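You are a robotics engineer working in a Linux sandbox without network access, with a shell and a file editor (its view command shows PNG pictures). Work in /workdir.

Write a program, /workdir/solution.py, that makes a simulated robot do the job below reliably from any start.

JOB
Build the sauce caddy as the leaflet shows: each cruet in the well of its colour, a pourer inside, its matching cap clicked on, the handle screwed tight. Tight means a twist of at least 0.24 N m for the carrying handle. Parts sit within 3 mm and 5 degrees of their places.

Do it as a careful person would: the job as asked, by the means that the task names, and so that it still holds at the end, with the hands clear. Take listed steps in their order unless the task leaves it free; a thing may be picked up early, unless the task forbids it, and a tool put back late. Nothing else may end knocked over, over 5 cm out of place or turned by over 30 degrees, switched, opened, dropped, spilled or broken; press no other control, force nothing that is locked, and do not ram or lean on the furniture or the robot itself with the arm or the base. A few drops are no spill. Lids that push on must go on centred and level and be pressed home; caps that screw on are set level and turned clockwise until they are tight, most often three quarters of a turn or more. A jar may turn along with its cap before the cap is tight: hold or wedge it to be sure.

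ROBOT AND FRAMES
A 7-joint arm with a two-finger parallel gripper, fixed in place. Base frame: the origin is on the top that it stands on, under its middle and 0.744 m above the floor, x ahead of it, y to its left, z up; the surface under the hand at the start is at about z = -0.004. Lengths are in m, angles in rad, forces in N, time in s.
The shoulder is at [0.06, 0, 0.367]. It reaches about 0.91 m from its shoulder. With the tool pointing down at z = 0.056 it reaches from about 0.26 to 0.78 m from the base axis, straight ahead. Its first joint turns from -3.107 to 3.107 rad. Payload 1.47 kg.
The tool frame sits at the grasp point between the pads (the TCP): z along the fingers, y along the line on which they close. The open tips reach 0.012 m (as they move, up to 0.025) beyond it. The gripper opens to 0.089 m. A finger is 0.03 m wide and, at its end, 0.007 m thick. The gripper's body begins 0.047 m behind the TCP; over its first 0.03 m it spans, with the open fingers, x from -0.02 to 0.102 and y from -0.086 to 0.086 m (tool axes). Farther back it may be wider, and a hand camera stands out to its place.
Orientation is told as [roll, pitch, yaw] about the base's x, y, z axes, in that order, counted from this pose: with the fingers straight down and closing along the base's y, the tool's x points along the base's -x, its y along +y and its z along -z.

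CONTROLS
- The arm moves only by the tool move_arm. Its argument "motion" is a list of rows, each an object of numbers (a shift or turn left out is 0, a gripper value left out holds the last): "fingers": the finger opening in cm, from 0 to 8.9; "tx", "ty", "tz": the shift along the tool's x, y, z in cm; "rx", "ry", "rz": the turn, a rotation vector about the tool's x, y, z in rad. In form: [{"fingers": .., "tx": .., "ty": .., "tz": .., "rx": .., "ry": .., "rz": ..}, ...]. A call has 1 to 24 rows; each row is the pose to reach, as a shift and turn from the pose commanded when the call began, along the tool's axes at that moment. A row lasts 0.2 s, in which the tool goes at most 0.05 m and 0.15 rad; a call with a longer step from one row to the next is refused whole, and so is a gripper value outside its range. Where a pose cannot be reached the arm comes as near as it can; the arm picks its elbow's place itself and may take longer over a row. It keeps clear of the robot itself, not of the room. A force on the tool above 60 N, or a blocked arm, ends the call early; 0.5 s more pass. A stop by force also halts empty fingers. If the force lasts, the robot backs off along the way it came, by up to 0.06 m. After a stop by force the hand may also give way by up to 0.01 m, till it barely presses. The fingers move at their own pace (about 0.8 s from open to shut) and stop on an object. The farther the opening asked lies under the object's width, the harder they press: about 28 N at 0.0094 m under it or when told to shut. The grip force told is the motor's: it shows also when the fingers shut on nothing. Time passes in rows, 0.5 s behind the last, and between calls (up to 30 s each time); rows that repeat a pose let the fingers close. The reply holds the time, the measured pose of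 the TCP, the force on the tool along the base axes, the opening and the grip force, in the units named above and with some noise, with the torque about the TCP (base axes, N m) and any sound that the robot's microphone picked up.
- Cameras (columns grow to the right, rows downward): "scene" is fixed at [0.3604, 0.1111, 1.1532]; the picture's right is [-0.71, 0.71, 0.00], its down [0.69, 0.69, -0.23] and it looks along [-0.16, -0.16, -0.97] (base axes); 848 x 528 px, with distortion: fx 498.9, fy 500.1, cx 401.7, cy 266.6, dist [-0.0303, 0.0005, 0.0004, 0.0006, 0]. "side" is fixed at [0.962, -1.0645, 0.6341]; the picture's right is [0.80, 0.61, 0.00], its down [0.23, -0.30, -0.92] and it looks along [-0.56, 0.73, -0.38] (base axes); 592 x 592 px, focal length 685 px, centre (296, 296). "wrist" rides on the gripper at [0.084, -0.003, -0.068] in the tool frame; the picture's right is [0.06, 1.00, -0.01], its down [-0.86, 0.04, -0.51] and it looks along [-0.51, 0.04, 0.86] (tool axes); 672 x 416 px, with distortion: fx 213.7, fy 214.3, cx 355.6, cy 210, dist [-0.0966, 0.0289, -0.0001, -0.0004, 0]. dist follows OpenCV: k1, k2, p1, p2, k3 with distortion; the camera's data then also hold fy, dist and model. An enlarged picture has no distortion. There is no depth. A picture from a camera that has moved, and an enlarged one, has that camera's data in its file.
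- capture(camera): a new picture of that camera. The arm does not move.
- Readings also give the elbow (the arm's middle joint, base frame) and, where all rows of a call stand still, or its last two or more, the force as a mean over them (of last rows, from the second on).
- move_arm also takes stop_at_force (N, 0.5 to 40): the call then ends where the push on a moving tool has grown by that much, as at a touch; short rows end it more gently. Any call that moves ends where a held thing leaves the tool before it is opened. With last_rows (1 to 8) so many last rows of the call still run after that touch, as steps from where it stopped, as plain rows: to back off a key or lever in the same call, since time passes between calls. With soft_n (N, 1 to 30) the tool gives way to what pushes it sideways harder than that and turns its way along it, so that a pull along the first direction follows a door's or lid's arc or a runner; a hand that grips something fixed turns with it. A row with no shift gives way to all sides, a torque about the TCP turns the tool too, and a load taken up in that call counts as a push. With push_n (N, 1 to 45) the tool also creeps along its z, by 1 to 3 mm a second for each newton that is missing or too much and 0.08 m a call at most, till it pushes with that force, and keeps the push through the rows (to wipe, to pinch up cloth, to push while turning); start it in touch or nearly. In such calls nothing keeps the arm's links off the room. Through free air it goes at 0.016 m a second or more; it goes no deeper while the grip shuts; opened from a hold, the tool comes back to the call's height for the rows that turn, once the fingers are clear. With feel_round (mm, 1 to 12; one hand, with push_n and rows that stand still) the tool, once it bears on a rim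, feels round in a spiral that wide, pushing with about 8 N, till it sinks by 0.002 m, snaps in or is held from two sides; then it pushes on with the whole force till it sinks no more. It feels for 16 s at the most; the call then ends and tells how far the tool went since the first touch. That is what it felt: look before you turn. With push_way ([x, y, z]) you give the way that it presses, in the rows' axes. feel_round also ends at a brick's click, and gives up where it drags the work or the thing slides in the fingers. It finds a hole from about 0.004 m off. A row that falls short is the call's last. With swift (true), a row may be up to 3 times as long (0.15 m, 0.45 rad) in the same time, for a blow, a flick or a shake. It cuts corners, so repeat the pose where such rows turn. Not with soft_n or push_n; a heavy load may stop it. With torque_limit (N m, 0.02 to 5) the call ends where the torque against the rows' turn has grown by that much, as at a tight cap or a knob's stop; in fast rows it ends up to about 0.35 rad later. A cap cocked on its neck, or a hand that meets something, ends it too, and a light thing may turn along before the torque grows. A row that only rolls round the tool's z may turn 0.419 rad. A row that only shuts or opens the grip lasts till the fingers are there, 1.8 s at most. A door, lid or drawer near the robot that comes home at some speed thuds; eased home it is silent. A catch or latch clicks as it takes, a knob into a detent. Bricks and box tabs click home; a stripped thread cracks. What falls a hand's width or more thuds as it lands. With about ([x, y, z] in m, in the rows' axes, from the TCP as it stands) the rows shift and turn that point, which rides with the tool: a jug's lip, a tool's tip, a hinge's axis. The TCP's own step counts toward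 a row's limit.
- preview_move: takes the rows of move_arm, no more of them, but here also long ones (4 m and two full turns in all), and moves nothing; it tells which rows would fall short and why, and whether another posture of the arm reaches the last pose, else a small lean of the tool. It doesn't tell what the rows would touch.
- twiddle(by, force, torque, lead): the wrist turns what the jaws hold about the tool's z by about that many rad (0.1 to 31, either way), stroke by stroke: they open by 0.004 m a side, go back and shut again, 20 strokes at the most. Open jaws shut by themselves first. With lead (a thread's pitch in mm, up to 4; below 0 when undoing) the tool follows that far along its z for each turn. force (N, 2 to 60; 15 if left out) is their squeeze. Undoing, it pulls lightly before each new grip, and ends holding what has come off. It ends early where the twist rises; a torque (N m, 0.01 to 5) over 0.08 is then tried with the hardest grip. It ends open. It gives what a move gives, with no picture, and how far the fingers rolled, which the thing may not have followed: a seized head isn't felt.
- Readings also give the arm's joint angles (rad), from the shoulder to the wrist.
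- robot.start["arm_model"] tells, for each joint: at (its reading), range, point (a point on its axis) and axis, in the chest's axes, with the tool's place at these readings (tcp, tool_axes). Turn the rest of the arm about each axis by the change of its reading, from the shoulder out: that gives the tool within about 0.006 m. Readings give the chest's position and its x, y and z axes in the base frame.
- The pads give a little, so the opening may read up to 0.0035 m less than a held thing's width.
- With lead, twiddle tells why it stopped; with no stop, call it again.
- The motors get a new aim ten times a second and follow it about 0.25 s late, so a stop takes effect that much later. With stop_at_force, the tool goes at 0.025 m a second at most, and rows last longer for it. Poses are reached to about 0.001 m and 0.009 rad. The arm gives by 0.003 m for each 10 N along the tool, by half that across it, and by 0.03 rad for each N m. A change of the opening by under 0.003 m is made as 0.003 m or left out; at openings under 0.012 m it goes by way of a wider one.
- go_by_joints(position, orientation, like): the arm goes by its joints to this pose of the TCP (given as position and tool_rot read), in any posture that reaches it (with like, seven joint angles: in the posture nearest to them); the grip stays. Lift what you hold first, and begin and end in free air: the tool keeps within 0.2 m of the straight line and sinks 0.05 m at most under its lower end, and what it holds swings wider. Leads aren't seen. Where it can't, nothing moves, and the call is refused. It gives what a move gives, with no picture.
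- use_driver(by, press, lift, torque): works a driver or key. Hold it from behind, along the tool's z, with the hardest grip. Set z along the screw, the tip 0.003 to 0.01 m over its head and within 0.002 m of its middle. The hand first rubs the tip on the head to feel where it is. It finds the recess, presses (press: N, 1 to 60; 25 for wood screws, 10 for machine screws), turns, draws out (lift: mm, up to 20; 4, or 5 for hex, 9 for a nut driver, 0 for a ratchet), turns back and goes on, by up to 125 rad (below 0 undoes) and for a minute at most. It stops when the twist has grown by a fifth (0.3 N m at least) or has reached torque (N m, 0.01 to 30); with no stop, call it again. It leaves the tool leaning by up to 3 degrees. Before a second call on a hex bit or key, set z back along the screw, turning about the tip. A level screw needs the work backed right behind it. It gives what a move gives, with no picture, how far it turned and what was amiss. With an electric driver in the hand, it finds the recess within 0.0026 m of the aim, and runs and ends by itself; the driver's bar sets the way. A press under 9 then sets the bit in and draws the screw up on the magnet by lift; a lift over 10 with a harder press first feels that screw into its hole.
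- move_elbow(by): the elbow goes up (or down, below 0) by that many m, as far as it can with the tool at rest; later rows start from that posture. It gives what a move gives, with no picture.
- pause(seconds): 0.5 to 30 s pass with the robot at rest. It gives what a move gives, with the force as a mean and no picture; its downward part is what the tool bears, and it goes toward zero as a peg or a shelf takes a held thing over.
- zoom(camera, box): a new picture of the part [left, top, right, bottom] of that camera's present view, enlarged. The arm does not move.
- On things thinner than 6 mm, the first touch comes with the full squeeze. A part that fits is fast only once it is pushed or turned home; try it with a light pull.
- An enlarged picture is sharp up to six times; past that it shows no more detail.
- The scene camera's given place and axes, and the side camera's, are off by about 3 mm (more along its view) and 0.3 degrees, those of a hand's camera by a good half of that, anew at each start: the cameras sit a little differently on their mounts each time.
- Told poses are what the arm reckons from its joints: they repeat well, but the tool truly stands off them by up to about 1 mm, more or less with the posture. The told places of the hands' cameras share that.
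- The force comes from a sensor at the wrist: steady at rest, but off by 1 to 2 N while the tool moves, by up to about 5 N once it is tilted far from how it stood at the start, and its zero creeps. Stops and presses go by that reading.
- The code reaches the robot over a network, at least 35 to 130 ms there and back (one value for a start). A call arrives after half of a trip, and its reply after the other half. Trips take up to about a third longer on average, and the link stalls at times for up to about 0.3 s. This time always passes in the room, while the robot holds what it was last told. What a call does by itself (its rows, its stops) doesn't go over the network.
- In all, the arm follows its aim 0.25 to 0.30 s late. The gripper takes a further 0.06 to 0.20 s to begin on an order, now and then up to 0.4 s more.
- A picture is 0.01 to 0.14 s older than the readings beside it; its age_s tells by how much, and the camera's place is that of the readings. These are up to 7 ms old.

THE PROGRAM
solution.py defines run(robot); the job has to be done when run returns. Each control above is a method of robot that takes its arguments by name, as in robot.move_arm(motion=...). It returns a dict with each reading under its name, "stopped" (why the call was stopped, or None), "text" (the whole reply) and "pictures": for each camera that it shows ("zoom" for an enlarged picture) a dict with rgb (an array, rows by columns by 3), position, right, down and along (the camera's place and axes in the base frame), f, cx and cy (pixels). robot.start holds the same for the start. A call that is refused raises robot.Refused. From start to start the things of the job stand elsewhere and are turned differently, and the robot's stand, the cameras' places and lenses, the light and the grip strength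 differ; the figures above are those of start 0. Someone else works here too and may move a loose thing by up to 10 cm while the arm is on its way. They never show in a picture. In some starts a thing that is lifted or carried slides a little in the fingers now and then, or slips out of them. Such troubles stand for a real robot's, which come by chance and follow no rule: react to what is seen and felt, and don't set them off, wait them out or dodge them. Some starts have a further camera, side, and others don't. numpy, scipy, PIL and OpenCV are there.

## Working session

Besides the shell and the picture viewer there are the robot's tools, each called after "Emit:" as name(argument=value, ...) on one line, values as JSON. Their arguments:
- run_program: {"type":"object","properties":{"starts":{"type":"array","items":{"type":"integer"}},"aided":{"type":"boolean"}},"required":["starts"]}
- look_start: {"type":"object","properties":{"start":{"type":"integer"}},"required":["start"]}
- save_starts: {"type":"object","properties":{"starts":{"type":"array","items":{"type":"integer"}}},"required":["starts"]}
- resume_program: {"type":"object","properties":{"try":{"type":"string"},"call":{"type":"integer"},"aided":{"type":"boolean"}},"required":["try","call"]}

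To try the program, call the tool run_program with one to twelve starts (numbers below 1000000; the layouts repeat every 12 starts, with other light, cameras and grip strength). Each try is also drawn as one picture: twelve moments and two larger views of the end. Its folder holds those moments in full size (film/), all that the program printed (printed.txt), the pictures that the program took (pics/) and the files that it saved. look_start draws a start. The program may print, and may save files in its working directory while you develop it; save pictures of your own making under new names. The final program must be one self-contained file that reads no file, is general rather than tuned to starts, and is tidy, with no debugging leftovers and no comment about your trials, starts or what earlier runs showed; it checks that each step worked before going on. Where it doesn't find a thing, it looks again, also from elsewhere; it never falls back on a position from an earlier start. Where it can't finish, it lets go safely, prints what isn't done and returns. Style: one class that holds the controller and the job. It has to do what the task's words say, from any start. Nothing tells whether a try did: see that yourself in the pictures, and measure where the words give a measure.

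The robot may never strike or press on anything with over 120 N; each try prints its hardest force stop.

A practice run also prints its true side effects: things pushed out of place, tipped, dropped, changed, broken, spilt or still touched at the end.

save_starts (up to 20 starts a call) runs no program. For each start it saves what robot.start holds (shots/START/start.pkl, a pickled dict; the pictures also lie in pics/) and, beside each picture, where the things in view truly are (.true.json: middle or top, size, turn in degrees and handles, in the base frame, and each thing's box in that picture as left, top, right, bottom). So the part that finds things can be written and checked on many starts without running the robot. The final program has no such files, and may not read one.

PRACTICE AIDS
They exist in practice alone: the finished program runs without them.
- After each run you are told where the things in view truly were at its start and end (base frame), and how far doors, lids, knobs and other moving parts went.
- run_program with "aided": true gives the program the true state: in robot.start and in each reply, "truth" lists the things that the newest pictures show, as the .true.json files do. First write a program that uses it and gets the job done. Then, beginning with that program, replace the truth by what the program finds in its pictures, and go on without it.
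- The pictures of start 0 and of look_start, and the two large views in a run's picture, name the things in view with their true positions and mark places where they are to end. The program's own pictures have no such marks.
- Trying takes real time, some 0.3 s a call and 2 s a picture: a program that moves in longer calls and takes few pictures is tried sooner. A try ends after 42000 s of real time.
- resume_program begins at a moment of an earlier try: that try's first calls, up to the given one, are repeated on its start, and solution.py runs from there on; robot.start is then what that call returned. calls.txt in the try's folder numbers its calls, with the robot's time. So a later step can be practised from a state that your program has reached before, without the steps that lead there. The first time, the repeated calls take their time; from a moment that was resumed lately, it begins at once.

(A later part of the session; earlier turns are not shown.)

```bash
cd /workdir; ls; ls dev; cat dev/up.sh dev/ov.sh dev/lg.sh dev/st.sh dev/build.sh; wc -l src/*
```

```text
dev
pics
runs
shots
solution.py
src
start0
build.sh
clean.py
common.py
det.py
dims.py
ed.py
ex2.py
ex_base.py
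flip.py
kin.py
lg.sh
measure.py
mont.py
ov.sh
resume.py
st.sh
strokes.py
sway.py
sweep.py
t_drop.py
t_insp.py
t_leaf.py
t_plan.py
t_review.py
t_touch.py
tight.py
tplot.py
trace.py
up.sh
v.py
#!/bin/bash
# up.sh RUN [before]: context of each upset
grep -B${2:-4} PRINT runs/${1/_/_start}/log.txt | sed 's/^ *[0-9.]* //; s/  */ /g; s/, / /g' | cut -c1-${3:-210}
#!/bin/bash
# ov.sh RUN [from to]: outline
awk -v a=${2:-0} -v b=${3:-99999} '{n=substr($2,2)+0; if(n>=a&&n<=b)print}' /workdir/runs/${1/_/_start}/log.txt | awk '/> inspect/{q=1} /< inspect/{q=0} !(q&&/POSE/)' | grep "PRINT\|sightings\|> search\|> install\|> pick\|> set_down\|POSE\|< inspect\|END\|CRASH\|> nudge" | sed 's/^ *[0-9.]* //; s/  */ /g; s/, / /g' | cut -c1-${4:-150}
#!/bin/bash
# lg.sh RUN from to
awk -v a=$2 -v b=$3 '{n=substr($2,2)+0; if(n>=a&&n<=b)print}' runs/${1/_/_start}/log.txt | sed 's/^ *[0-9.]* //; s/  */ /g; s/, / /g; s/ q [-0-9. ]*;/;/' | cut -c1-${4:-200}
#!/bin/bash
# st.sh RUN : statistics of a batch
python3 - "$@" <<'P'
import sys,re,glob,numpy as np
S={}
for r in sys.argv[1:]:
  for f in sorted(glob.glob(f'/workdir/runs/{r}*/log.txt')):
    n=f.split('/')[3].replace('start',''); t=open(f).read()
    def add(k,v,c): S.setdefault(k,[]).append((float(v),n+c))
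    for c,k,s,z,a in re.findall(r'(#\d+) +SEATED (\w+) (\S+) \[\S+ \S+ (\S+)\] (\S+)',t): add(('seat score',k),s,c); add(('seat dz',k),z,c); add(('seat tilt',k),a,c)
    for c,w,k,z in re.findall(r'(#\d+) +(SHORT|FELT) (\w+) \[\S+ \S+ (\S+)\]',t): add((w,k),z,c)
    for c,k,s in re.findall(r'confirm view(\d+) (\w+) (\S+)',t):
        if float(s)>.22: add(('confirm',k),s,':'+c)
    H={}
    for c,k,s in re.findall(r'fit view(\d+) (\w+) held (\S+)',t): H[c,k]=max(H.get((c,k),0),float(s))
    for (c,k),s in H.items(): add(('held',k),s,':'+c)
    for c,s in re.findall(r'(#\d+) +POSE P.* (\S+)\n',t): add(('cost',''),s,c)
    for c,F in re.findall(r'(#\d+) .*, ([-\d.]+)\] Mz.*heard: snap',t): add(('snapF',''),F,c)
    for c,q in re.findall(r'(#\d+) .* q ([-\d. ]+) ;',t):
        q=list(map(float,q.split()))
        if 3<=int(n.split('_')[1])%12<=8: add(('elbow y (wall)',''),.3*np.sin(q[1])*np.sin(q[0]),c)
for k in sorted(S):
    v=sorted(S[k]); print(*k,len(v),'med %.2f'%v[len(v)//2][0],*(['min %.2f %s'%v[0]] if k[0] not in('seat tilt','cost','elbow y (wall)') else []),*(['max %.2f %s'%v[-1]] if k[0] not in('confirm','held','seat score') else []))
P
#!/bin/bash
# build.sh [final]
cd /workdir
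python3 - "$1" <<'P'
import sys,glob
s='\n'.join(open(f).read().rstrip('\n')+'\n' for f in sorted(glob.glob('src/*.py')))
open('dev/clean.py','w').write(s)
if sys.argv[1]!='final': s+=open('dev/trace.py').read()
if sys.argv[1] not in('','final'): s+=open(sys.argv[1]).read()
open('solution.py','w').write(s); compile(s,'solution.py','exec'); print(len(s.split('\n')),'lines')
P
  124 src/10_head.py
  352 src/20_arm.py
  389 src/30_vision.py
  156 src/40_survey.py
  514 src/50_job.py
 1535 total
```

```bash
cd /workdir; cat src/10_head.py src/20_arm.py
```

```text
"""Builds the sauce caddy: sleeve, cruets, guard, handle, pourers and caps, in the leaflet's order.

Every part is a set of turned solids whose edges are fitted to enlarged pictures of the wrist
camera. Poses are 4 x 4 matrices in the base frame; a part's origin is the middle of its foot.
"""
import itertools
import re
from types import SimpleNamespace

import cv2
import numpy as np
from scipy import ndimage
from scipy.optimize import linear_sum_assignment
from scipy.spatial import ConvexHull
from scipy.spatial.transform import Rotation

COLOURS = ("green", "red", "yellow", "black", "white")
FIFTH = 2 * np.pi / 5

# The kit's proportions in mm; its true size is measured. A solid has an outer wall and a bore,
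# both as (radius, height) from the foot up, and the circles that show as edges (rims).
WELL_CIRCLE = 58.0
WELLS = [(WELL_CIRCLE * np.cos(k * FIFTH), WELL_CIRCLE * np.sin(k * FIFTH)) for k in range(5)]
SHAPES = {
    "base": [dict(wall=[(88.5, 0), (88.5, 16.8), (87.4, 18.7)], rims=[(87.8, 18.4)]),
             dict(wall=[(4, 18.7), (4, 72.5), (2.8, 74)], rims=[(2.8, 74)])]
            + [dict(at=at, wall=[(26.3, 18.7), (26.3, 25.9)], bore=[(21.8, 18.7), (21.8, 24.6), (23.2, 25.9)],
                    rims=[(26.3, 18.8), (26.3, 25.9), (21.8, 18.8), (21.8, 24.6)]) for at in WELLS],
    "guard": [dict(wall=[(11, 0), (11, 16)], bore=[(4.5, 0), (4.5, 16)], rims=[(10.9, 16), (4.5, 16)])]
             + [dict(at=at, wall=[(26.8, 0), (26.8, 5.1)], bore=[(23, 0), (23, 5.1)],
                     rims=[(26.8, 5.1), (23, 5.1)]) for at in WELLS],
    "sleeve": [dict(wall=[(9, 0), (9, 25.5), (8.5, 26)], bore=[(4.65, 0), (4.65, 24.8), (5.7, 26)],
                    rims=[(9, 0.8), (8.8, 25.8), (4.65, 24.8)])],
    "cruet": [dict(wall=[(20, 0), (21, 1.5), (21, 46.5), (19.9, 50), (11.8, 60), (11.8, 76)],
                   bore=[(8.2, 20), (8.2, 74.7), (9.4, 76)],
                   rims=[(20.9, 1.4), (11.7, 75.7), (8.2, 74.7)])],
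    "pourer": [dict(wall=[(7.7, 0), (7.7, 10), (11.4, 10), (11.4, 18), (4.8, 18), (2.9, 29)],
                    rims=[(7.7, 1), (11.4, 10), (11.4, 18), (4.8, 18), (2.9, 29), (1.4, 29)])],
    "cap": [dict(wall=[(16, 0), (16, 31.5), (14.5, 33)], bore=[(13, 0), (12.3, 1), (12.3, 30)],
                 rims=[(16, 0.3), (12.3, 1), (15.8, 31.7)])],
    "handle": [dict(wall=[(14, 0), (14, 4), (8, 9), (8, 62), (10, 62), (16.8, 70), (16.8, 82), (11.7, 90)],
                    bore=[(5, 0), (4.3, 1), (4.3, 20)], rims=[(14, 0), (14, 4), (10, 62), (11.7, 90)])],
}
# The ways a part can rest on the table: its axis' tilt in degrees, and the height (mm) of its plainest edges.
RESTS = {
    "base": [(0, 24)],
    "guard": [(0, 5)],
    "sleeve": [(0, 25.5), (90, 9)],
    "cruet": [(0, 75.3), (90, 21)],
    "pourer": [(0, 18), (68, 10), (90, 11), (128, 8)],
    "cap": [(0, 32), (90, 16), (180, 32.5)],
    "handle": [(87.5, 15), (0, 90), (180, 90)],
}
# Paint against the table beside it: redness, yellowness and lightness, as logarithms of ratios.
PAINTS = {"green": (-0.4, 0.15, -0.45), "red": (0.65, 0.45, -0.45), "yellow": (0.17, 0.95, -0.15),
          "black": (0.0, 0.05, -0.75), "white": (0.0, 0.07, 0.25)}
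# Heights in mm over a part's foot: where it is gripped (and how wide it is there) and how low the fingertips go.
# seat is the height of its foot in the finished caddy; from entry above that it can touch what it goes onto,
# and from guided above it, it may be let go. The fingers then open by spare (m), which is enough to shed
# a light part that clings to a pad. span (m) is how much a picture of it takes in.
HANDLING = {
    "sleeve": SimpleNamespace(grip=17, width=18, tips=8, seat=18, entry=56, guided=25, spare=0.012, span=0.085),
    "cruet": SimpleNamespace(grip=38, width=42, tips=28, seat=18, entry=7, guided=3.5, spare=0.012, span=0.12),
    "guard": SimpleNamespace(grip=12, width=22, tips=6.5, seat=44, entry=30, guided=10, spare=0.012, span=0.2),
    "handle": SimpleNamespace(grip=76, width=32.5, tips=62, seat=60, entry=14, guided=9, spare=0.012, span=0.14),
    "pourer": SimpleNamespace(grip=14, width=22.8, tips=7, seat=84, entry=10, guided=6, spare=0.028, span=0.085),
    "cap": SimpleNamespace(grip=23, width=32, tips=14, seat=86, entry=27, guided=4, spare=0.012, span=0.085),
}
STEPS = ([("sleeve", None)] + [("cruet", colour) for colour in COLOURS] + [("guard", None), ("handle", None)]
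         + [("pourer", colour) for colour in COLOURS] + [("cap", colour) for colour in COLOURS])
# The least score of a fit that is believed.
PLAIN = {"base": 0.38, "guard": 0.55, "sleeve": 0.5, "cruet": 0.45, "pourer": 0.5, "cap": 0.5, "handle": 0.45}
LEAFLET_HEIGHT, LEAFLET_SLOPE = 0.72, np.pi / 3  # as a share of its width, and in rad

SHOULDER, SHOULDER_HEIGHT = np.array([0.06, 0.0]), 0.367
UPPER_ARM, FOREARM, ELBOW_CROOK = 0.298, 0.351, 0.177
SWAY = 0.15  # how far the upper arm may lean back
FINGERS_DOWN = np.diag([-1.0, 1.0, -1.0, 1.0])
UP = np.array([0.0, 0.0, 1.0])
LOOKOUT_HEIGHT = 0.35
WIDEST = 0.089
SIDEWAYS_GIVE = 0.0002  # m for each newton
TWISTS = np.linspace(-2.85, 2.85, 39)
DETOUR = 12.0  # the awkwardness from which it pays to set a part down and grip it anew
GRAZING = 100.0  # the awkwardness of a pose that may just touch something: a last resort
FACET = np.pi / 4  # the handle's head has eight sides
STROKE, WOUND_BACK = 4 * FACET, -2.0
TIGHT = 0.24  # N m
# A finger's stretches: from and to how far behind its tip, and how thick.
FINGER = ((0, 0.017, 0.007), (0.017, 0.04, 0.0115), (0.04, 0.054, 0.018), (0.054, 0.067, 0.028))
CORNERS = np.array([(x, y, z) for x in (0, 1) for y in (0, 1) for z in (0, 1)])


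class CaddyBuilder:
    """The arm's controller, its eyes and the job."""

    def __init__(self, robot):
        self.robot = robot
        self.parts, self.base, self.wells = [], None, {}
        self.held = self.grip = None
        self.snapped, self.sprung, self.knocks = False, np.zeros(3), 0
        self.read(robot.start)
        self.mount_fix, self.scale, self.table = np.eye(4), 1.0, -0.004
        self.first_view = self.view_of(robot.start["pictures"]["wrist"])
        self.overviews, self.table_tints, self.work_area, self.roomy_places = [], None, None, None
        self.leaflet, self.tried = np.zeros((0, 3)), []

    # ------------------------------------------------------------------ geometry

    @staticmethod
    def frame(shift=(0, 0, 0), turn=(0, 0, 0)):
        pose = np.eye(4)
        pose[:3, :3] = cv2.Rodrigues(np.array(turn, float))[0]
        pose[:3, 3] = shift
        return pose

    @staticmethod
    def apply(pose, points):
        return np.asarray(points) @ pose[:3, :3].T + pose[:3, 3]

    @staticmethod
    def wrap(angle, period=2 * np.pi):
        return (angle + period / 2) % period - period / 2

    @staticmethod
    def bearing(position):
        return np.arctan2(position[1] - SHOULDER[1], position[0] - SHOULDER[0])

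    def tool_pose(self, position, twist, lean=0.0):
        """At twist 0 the camera is on the side away from the robot; a lean above 0 raises the camera."""
        yaw = self.bearing(position) + np.pi - twist
        return self.frame(position, yaw * UP) @ FINGERS_DOWN @ self.frame(turn=(0, lean, 0))

    def stance(self, pose):
        """A tool pose as x, y, z, twist and lean."""
        twist = self.wrap(self.bearing(pose[:3, 3]) + np.pi - np.arctan2(-pose[0, 1], pose[1, 1]))
        return np.array([*pose[:3, 3], twist, np.arctan2(pose[2, 0], -pose[2, 2])])

    @staticmethod
    def wrist_radius(stance):
        """About how far the wrist is from the shoulder, as seen from above."""
        x, y, _, twist, lean = stance
        return np.hypot(x - SHOULDER[0], y - SHOULDER[1]) - 0.25 * np.sin(lean) * np.cos(twist)

    @staticmethod
    def arm_shape(stance):
        """How far the forearm's end is from the shoulder, and how far the upper arm leans back behind it."""
        x, y, z, twist, lean = stance
        axis = np.array([np.sin(lean) * np.cos(twist), np.sin(lean) * np.sin(twist), -np.cos(lean)])
        wrist = np.array([np.hypot(x - SHOULDER[0], y - SHOULDER[1]), 0 * z, z - SHOULDER_HEIGHT]) - 0.247 * axis
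        to_elbow = np.array([-wrist[0], -wrist[1], UPPER_ARM - wrist[2]])
        offset = to_elbow - axis * (to_elbow * axis).sum(0)
        end = wrist + 0.076 * offset / np.linalg.norm(offset, axis=0)
        reach = np.linalg.norm(end, axis=0)
        spread = np.arccos(np.clip((UPPER_ARM ** 2 + reach ** 2 - FOREARM ** 2) / (2 * UPPER_ARM * reach), -1, 1))
        return reach, -UPPER_ARM * np.cos(np.minimum(np.arcsin(end[2] / reach) + spread + ELBOW_CROOK, np.pi))

    def kept_out(self, stances, least_radii=0.0):
        """Stances moved away from the shoulder until the upper arm stays out of the unseen room behind it."""
        outward = np.zeros_like(stances)
        outward[:, :2] = (stances[:, :2] - SHOULDER) / np.linalg.norm(stances[:, :2] - SHOULDER, axis=1)[:, None]
        shifts = np.maximum(least_radii - self.wrist_radius(stances.T), 0) + np.arange(0, 0.3, 0.003)[:, None]
        options = stances + shifts[..., None] * outward
        return options[(self.arm_shape(options.T)[1] < SWAY).argmax(1), np.arange(len(stances))]

    def raised(self, pose, by):
        return self.frame(by * UP) @ pose

    def backed(self, pose, by):
        return pose @ self.frame(-by * UP)

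    # ------------------------------------------------------------------ the arm

    def read(self, reply):
        """Takes in the readings; a part that has left the fingers interrupts whatever was under way."""
        self.reply, self.gap = reply, reply["grip_width"]
        self.joints, self.force = np.array(reply["joint angles"]), np.array(reply["contact_force"])
        self.knocks += "leant on" in reply["text"]
        self.snapped |= bool(re.search(r"heard:.*(snap|click)", reply["text"]))
        turn = Rotation.from_euler("xyz", reply["tool_rot"]).as_rotvec()
        self.tool = self.frame(reply["position"], turn) @ FINGERS_DOWN
        if self.held:
            part = self.held
            part.pose = self.tool @ self.grip
            if self.gap < self.width(part.kind, self.grip) - 0.007:
                self.held, part.lost = None, True
                part.pose = self.resting(part.kind, self.middle(part))
                raise InterruptedError(f"the {part.kind} slipped out of the fingers")

    def rows(self, poses, opening=None):
        rows, turn = [], np.zeros(3)
        for step in np.linalg.inv(self.tool) @ np.array(poses):
            short = Rotation.from_matrix(step[:3, :3]).as_rotvec()
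            long = short * (1 - 2 * np.pi / max(np.linalg.norm(short), 1e-9))
            turn = short if np.linalg.norm(short - turn) < np.pi else long
            values = np.r_[100 * step[:3, 3], turn].round(6).tolist()
            rows.append(dict(zip(("tx", "ty", "tz", "rx", "ry", "rz"), values)))
            if opening is not None:
                rows[-1]["fingers"] = round(100 * float(np.clip(opening, 0, WIDEST)), 3)
        return rows

    def follow(self, poses, opening=None, **options):
        """Moves through the poses, one a row, and tells whether the tool got to the last."""
        for first in range(0, len(poses), 24):
            batch = poses[first:first + 24]
            self.read(self.robot.move_arm(motion=self.rows(batch, opening), **options))
            if self.reply["stopped"] or np.linalg.norm((self.tool - batch[-1])[:3] * [0.1, 0.1, 0.1, 1]) > 0.007:
                return False
        return True

    def path(self, start, goal, step=0.045):
        """Poses a row apart between two stances.

        The hand stands straight while it twists, which keeps the wrist from flipping over,
        and its line bends to keep the wrist off the shoulder.
        """
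        straightened = np.array([1, 1, 1, 1, np.clip(1.5 - 3 * abs(goal[3] - start[3]), 0, 1)])
        stances = np.linspace(start * straightened, goal * straightened, 120)
        radii = np.linspace(self.wrist_radius(start), self.wrist_radius(goal), 120)
        stances = np.vstack([start, self.kept_out(stances, np.minimum(radii, 0.21 + 0.36 * stances[:, 2])),
                             self.kept_out(goal[None])])
        steps = np.diff(stances, axis=0)
        turns = np.hypot(np.diff(self.bearing(stances.T)) - steps[:, 3], steps[:, 4]) / np.clip(3 * step, 0.06, 0.13)
        gone = np.r_[0, np.cumsum(np.maximum(np.linalg.norm(steps[:, :3], axis=1) / step, turns))]
        marks = np.linspace(0, gone[-1], int(gone[-1]) + 2)[1:]
        stances = np.column_stack([np.interp(marks, gone, column) for column in stances.T])
        return [self.tool_pose(stance[:3], *stance[3:]) for stance in stances]

    def move(self, goal, step=0.045, opening=None, **options):
        return self.follow(self.path(self.stance(self.tool), self.stance(goal), step), opening, **options)

    def go(self, goal, step=0.045, opening=None, **options):
        """A move that has to arrive."""
        if not self.move(goal, step, opening, **options):
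            self.follow([self.tool] * 3)
            self.blocked()

    def blocked(self):
        """Interrupts the work, and counts heavily against taking the same way again."""
        self.tried += self.tried[-1:] * 15
        raise InterruptedError("the hand did not get where it was sent")

    def roll(self, by, step=0.4, **options):
        """Turns the hand about its own axis, clockwise as seen from behind it."""
        angles = np.linspace(0, by, int(abs(by) / step) + 2)[1:]
        return self.follow([self.tool @ self.frame(turn=angle * UP) for angle in angles], **options)

    def set_fingers(self, opening):
        self.follow([self.tool], opening)

    def press(self, force):
        """Bears straight down in small steps, until the force is reached or something snaps in or gives way."""
        start = self.tool[:3, 3]
        while self.force[2] < force and not self.snapped and start[2] - self.tool[2, 3] < 0.005:
            goal = self.frame([*(start - self.tool[:3, 3] + SIDEWAYS_GIVE * self.force)[:2], -0.002]) @ self.tool
            if not self.follow([goal]) or self.sprung[2] < -0.03:
                break
            self.sprung += (goal - self.tool)[:3, 3]

    def ease_off(self):
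        """Takes back what the arm has given in pressing, so that it doesn't spring when it comes free."""
        sprung, self.sprung = self.sprung, np.zeros(3)
        if sprung.any():
            self.follow([self.frame(-sprung) @ self.tool])

    def crossing(self, start, goal):
        """The path between two stances; a twist that would sweep far out of the work area is made further in."""
        direct = self.path(start, goal, 0.02)
        corners = self.corners(self.hand_boxes(self.gap))
        out = np.maximum([self.beyond_work_area(self.apply(pose, corners)).max() for pose in direct], 0.03)
        stops = [start, goal]
        if (out - np.maximum(np.minimum.accumulate(out), np.minimum.accumulate(out[::-1])[::-1])).max() > 0.015:
            places = np.linspace((start + goal)[:2] / 2, self.base.pose[:2, 3], 12)
            place = places[(self.beyond_work_area(places) < -0.075).argmax()]
            stops[1:1] = self.kept_out(np.array([[*place, max(start[2], goal[2]), stop[3], 0] for stop in stops]))
        return [pose for leg in itertools.pairwise(stops) for pose in self.path(*leg, 0.024 if self.held else 0.04)]

    def route(self, goal):
        """Up, across and down, no higher than it takes to pass over what stands in the way."""
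        points, boxes, floor = self.obstacles(self.held), self.hand_boxes(WIDEST), 0.105
        if self.held:
            load = self.apply(np.linalg.inv(self.tool), self.surface(self.held))
            boxes = np.r_[self.hand_boxes(self.gap), [[load.min(0), load.max(0)]]]
            floor = 0.02 + max(self.length(part.kind) for part in self.parts[1:] if part.seat is None)
        hanging = -min((self.corners(boxes) @ pose[2, :3]).min() for pose in (self.tool, goal))
        start, goal = self.stance(self.tool), self.stance(goal)
        for height in self.table + hanging + np.arange(min(floor, 0.105), 0.26, 0.015):
            begin, end = self.kept_out(np.array([[x, y, max(height, z), *turn] for x, y, z, *turn in (start, goal)]))
            across = self.crossing(begin, end)
            room = self.clearance(across, boxes, points)
            if room.min() > 0.01 and room[2:-3].min(initial=1) > 0.02:
                break
        return [self.path(start, begin), across, self.path(end, goal)]

    def reachable(self, poses):
        keep = np.unique(np.linspace(0, len(poses) - 1, 24).round().astype(int))
        reply = self.robot.preview_move(motion=self.rows([poses[k] for k in keep]))
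        return not re.search(r"would fall short: row", reply["text"])

    def cruise(self, poses, opening=None, **options):
        """Follows poses through free air, keeping the posture, and tells whether the tool got to the last."""
        stances = np.array([self.stance(pose) for pose in poses]).T
        swing = np.cumsum(abs(np.diff(self.bearing(stances))) + 0.25 * abs(self.wrap(np.diff(stances[3]))))
        marks = np.linspace(0, swing.max(initial=0), int(swing.max(initial=0) / 0.5) + 2)[1:-1]
        for stretch in np.split(np.array(poses), np.unique(np.searchsorted(swing, marks)) + 1):
            start = self.stance(self.tool)
            if not self.follow(stretch, opening, **options):
                self.follow(self.path(self.stance(self.tool), start, 0.02)[:2])
                return False
            self.keep_posture()
        return True

    def travel(self, goal, opening=None):
        """Goes over the work to a pose, feeling its way if something unknown may stand there."""
        self.unflip()
        up, across, down = self.route(goal)
        care = {"stop_at_force": 12} if self.doubt(goal[None], self.hand_boxes(self.gap))[0] > 3 else {}
        if abs(up[-1] - self.tool).max() > 0.005:
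            self.go(up[-1], 0.03)
        if not self.cruise(across, opening, **care):
            self.blocked()
        if abs(down[-1] - across[-1]).max() > 0.005:
            self.go(down[-1], 0.03, **care)

    def get_ready(self):
        """Brings the hand ahead of the robot, high up, with the wrist untwisted."""
        start = self.stance(self.tool)
        start[3] = self.joints[6] + self.wrap(start[3] - self.joints[6])
        high = np.r_[start[:2], LOOKOUT_HEIGHT, start[3:]]
        self.cruise(self.path(start, high) + self.path(high, np.array([0.39, 0, LOOKOUT_HEIGHT, 0, 0])), WIDEST)

    def change_posture(self, like):
        """Takes the posture nearest to some joint angles, with the tool where it is."""
        try:
            self.read(self.robot.go_by_joints(position=list(self.reply["position"]),
                                              orientation=list(self.reply["tool_rot"]), like=list(map(float, like))))
        except self.robot.Refused:
            pass

    def keep_posture(self):
        """Swings the elbow, which wanders sideways as the hand moves, back over the line to the wrist."""
        swing = np.inf
        while 0.28 < abs(self.joints[2]) < abs(swing) - 0.1:
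            swing = self.joints[2]
            self.change_posture(self.joints + np.clip(swing, -0.45, 0.45) * np.array([1, 0, -1, 0, 0, 0, 0]))

    def unflip(self):
        """Turns the wrist back, high over a roomy place, if it has flipped over."""
        if abs(self.joints[4]) > np.pi / 2 and self.joints[5] < -0.2:
            start = self.stance(self.tool)
            high, place = np.r_[start[:2], max(start[2], 0.25), start[3:]], self.roomy_place(start)
            if self.cruise(self.path(start, high) + self.path(high, np.r_[place, LOOKOUT_HEIGHT, start[3], 0])):
                self.change_posture([self.bearing(place), -0.4, 0, 2.4, 0, 1.2, start[3]])

    # ------------------------------------------------------------------ room for the hand

    @staticmethod
    def tip_reach(gap):
        """How far the fingertips, which swing on links, reach beyond the tool's origin."""
        return np.sqrt(0.055 ** 2 - (gap / 2 - 0.0085) ** 2) - 0.03

    def finger_boxes(self, gap):
        """The fingers with their links, and the palm, as boxes (low and high corner in the tool's frame)."""
        tip = self.tip_reach(gap)
        finger = np.array([[(-0.015, gap / 2, tip - far), (0.015, gap / 2 + thick, tip - near)]
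                           for near, far, thick in FINGER])
        return np.sort(np.r_[finger, finger * [1, -1, 1], [[(-0.02, -0.045, -0.085), (0.03, 0.045, -0.047)]]], axis=1)

    def hand_boxes(self, gap):
        """The fingers, followed by the bulky boxes: the outer links, the camera, the gripper's body and the wrist."""
        bulge = 0.054 + 0.36 * gap
        return np.r_[self.finger_boxes(gap),
                     [[(-0.018, -bulge, -0.085), (0.018, bulge, self.tip_reach(gap) - 0.066)],
                      [(0.02, -0.032, -0.11), (0.112, 0.032, -0.044)],
                      [(-0.055, -0.05, -0.17), (0.07, 0.05, -0.072)],
                      [(-0.055, -0.055, -0.3), (0.055, 0.055, -0.17)]]]

    @staticmethod
    def corners(boxes):
        return (boxes[:, :1] + CORNERS * (boxes[:, 1:] - boxes[:, :1])).reshape(-1, 3)

    def surface(self, part):
        """Points spread over a part's outside."""
        points = []
        for solid in SHAPES[part.kind]:
            wall, (x, y) = np.array(solid["wall"]), solid.get("at", (0, 0))
            between = np.arange(wall[0, 1] + 8, wall[-1, 1], 10)
            for radius, height in [*wall, *zip(np.interp(between, wall[:, 1], wall[:, 0]), between)]:
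                angle = np.linspace(0, 2 * np.pi, 6 + int(radius / 2), endpoint=False)
                points.append(np.column_stack([x + radius * np.cos(angle), y + radius * np.sin(angle),
                                               np.full_like(angle, height)]))
        return self.apply(part.pose, np.vstack(points) * self.scale * 1e-3)

    def obstacles(self, but=None):
        return np.vstack([self.leaflet] + [self.surface(part) for part in self.parts if part is not but])

    @staticmethod
    def clearance(poses, boxes, points):
        """For each tool pose, how far the boxes stay from the points (below 0: how deep they cut in)."""
        middles, halves = boxes.mean(1), (boxes[:, 1] - boxes[:, 0]) / 2
        low, high = boxes.min((0, 1)) - 0.04, boxes.max((0, 1)) + 0.04
        least = []
        for pose in poses:
            local = (points - pose[:3, 3]) @ pose[:3, :3]
            outside = abs(local[((local > low) & (local < high)).all(1), None] - middles) - halves
            distances = np.linalg.norm(np.maximum(outside, 0), axis=2) + np.minimum(outside.max(2), 0)
            least.append(distances.min(initial=0.04))
        return np.array(least)

    def beyond_work_area(self, points):
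        return (points[..., :2] @ self.work_area[:, :2].T + self.work_area[:, 2]).max(-1)

    def seen_free(self, points):
        """Which of a (rows, columns, 3) array of points have bare table behind them in some overview."""
        return np.any([self.in_sight(view, points) & (self.sample(view.bare, self.project(view, points)) > 0.5)
                       for view in self.overviews], axis=0)

    def roomy_place(self, near):
        return self.roomy_places[np.linalg.norm(self.roomy_places - near[:2], axis=1).argmin()]

    def doubt(self, poses, boxes):
        """For each tool pose, how far the hand goes where walls or foreign things might stand."""
        corners = self.corners(boxes) @ np.swapaxes(poses[:, :3, :3], 1, 2) + poses[:, None, :3, 3]
        heights, bulky = corners[..., 2] - self.table, np.arange(8 * len(boxes)) >= 8 * len(boxes) - 32
        beyond = self.beyond_work_area(corners)
        unknown = (beyond > 0) | (np.linalg.norm(corners[..., :2] - SHOULDER, axis=2) < 0.2)
        unseen = ~self.seen_free(corners) & np.where(bulky, heights < 0.2, unknown & (heights < 0.03))
        weights = 0.25 + 3 * unknown * np.maximum(1 - heights / 0.08, 0)
        return ((weights * unseen).sum(1) + 40 * np.maximum(beyond[:, bulky].max(1) - 0.05, 0)
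                + np.where((heights < np.where(bulky, 0.008, 0.001)).any(1), np.inf, 0))

    def strain(self, poses):
        """For each tool pose, how much the arm has to fold up, stretch or twist."""
        stances = np.array([self.stance(pose) for pose in poses]).T
        twist, lean = stances[3:]
        reach = self.arm_shape(stances)[0]
        outward = np.sin(lean) * np.cos(twist) - self.wrist_radius(stances)
        folded, stretched, twisted = np.maximum(0.2 - reach, 0), np.maximum(reach - 0.6, 0), abs(twist) - 2.4
        return (60 * folded + 100 * np.maximum(folded - 0.03, 0) + 60 * stretched + 15 * np.maximum(outward, 0)
                + 4 * abs(lean) + 0.05 * abs(twist) + np.where(twisted > 0.5, np.inf, 2 * np.maximum(twisted, 0)))

    def awkwardness(self, poses, opening, part, back):
        """What speaks against each tool pose at a part; back(pose, by) gives the way out of it."""
        poses, boxes, points = np.array(poses), self.hand_boxes(opening), self.obstacles(part)
        cost = self.doubt(poses, boxes) + self.strain(poses)
        for pose in self.tried:
            cost += self.likeness(poses, pose)
        sway = self.arm_shape(np.array([self.stance(back(pose, 0.04)) for pose in poses]).T)[1]
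        cost += np.where(sway > SWAY, np.inf, 60 * np.maximum(sway - SWAY + 0.05, 0))
        possible = np.isfinite(cost)
        room = np.min([self.clearance([back(pose, by) for pose in poses[possible]], boxes, points)
                       for by in (0, 0.03, 0.06, 0.1)], axis=0)
        cost[possible] += np.select([room < -0.003, room < 0.001], [np.inf, GRAZING * (2 - room / 0.001)],
                                    5 * np.maximum(1 - room / 0.02, 0) ** 2)
        return cost

    @staticmethod
    def likeness(poses, pose):
        return np.exp(-(((poses - pose) * [1, 1, 1, 20]) ** 2).sum((1, 2)) / 0.3)

    def best_pose(self, poses, cost, back, hover):
        """The index of the cheapest tool pose that the arm can reach, coming from hover (m) away."""
        self.unflip()
        poses, cost = np.array(poses), np.array(cost)
        for _ in range(25):
            best = cost.argmin()
            if not np.isfinite(cost[best]):
                break
            over = back(poses[best], hover)
            way = sum(self.route(over), []) + self.path(self.stance(over), self.stance(poses[best]), 0.02)
            if self.reachable(way):
                self.tried.append(poses[best])
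                return best
            cost += 1.5 * self.likeness(poses, poses[best])
            cost[best] = np.inf
        return None
```

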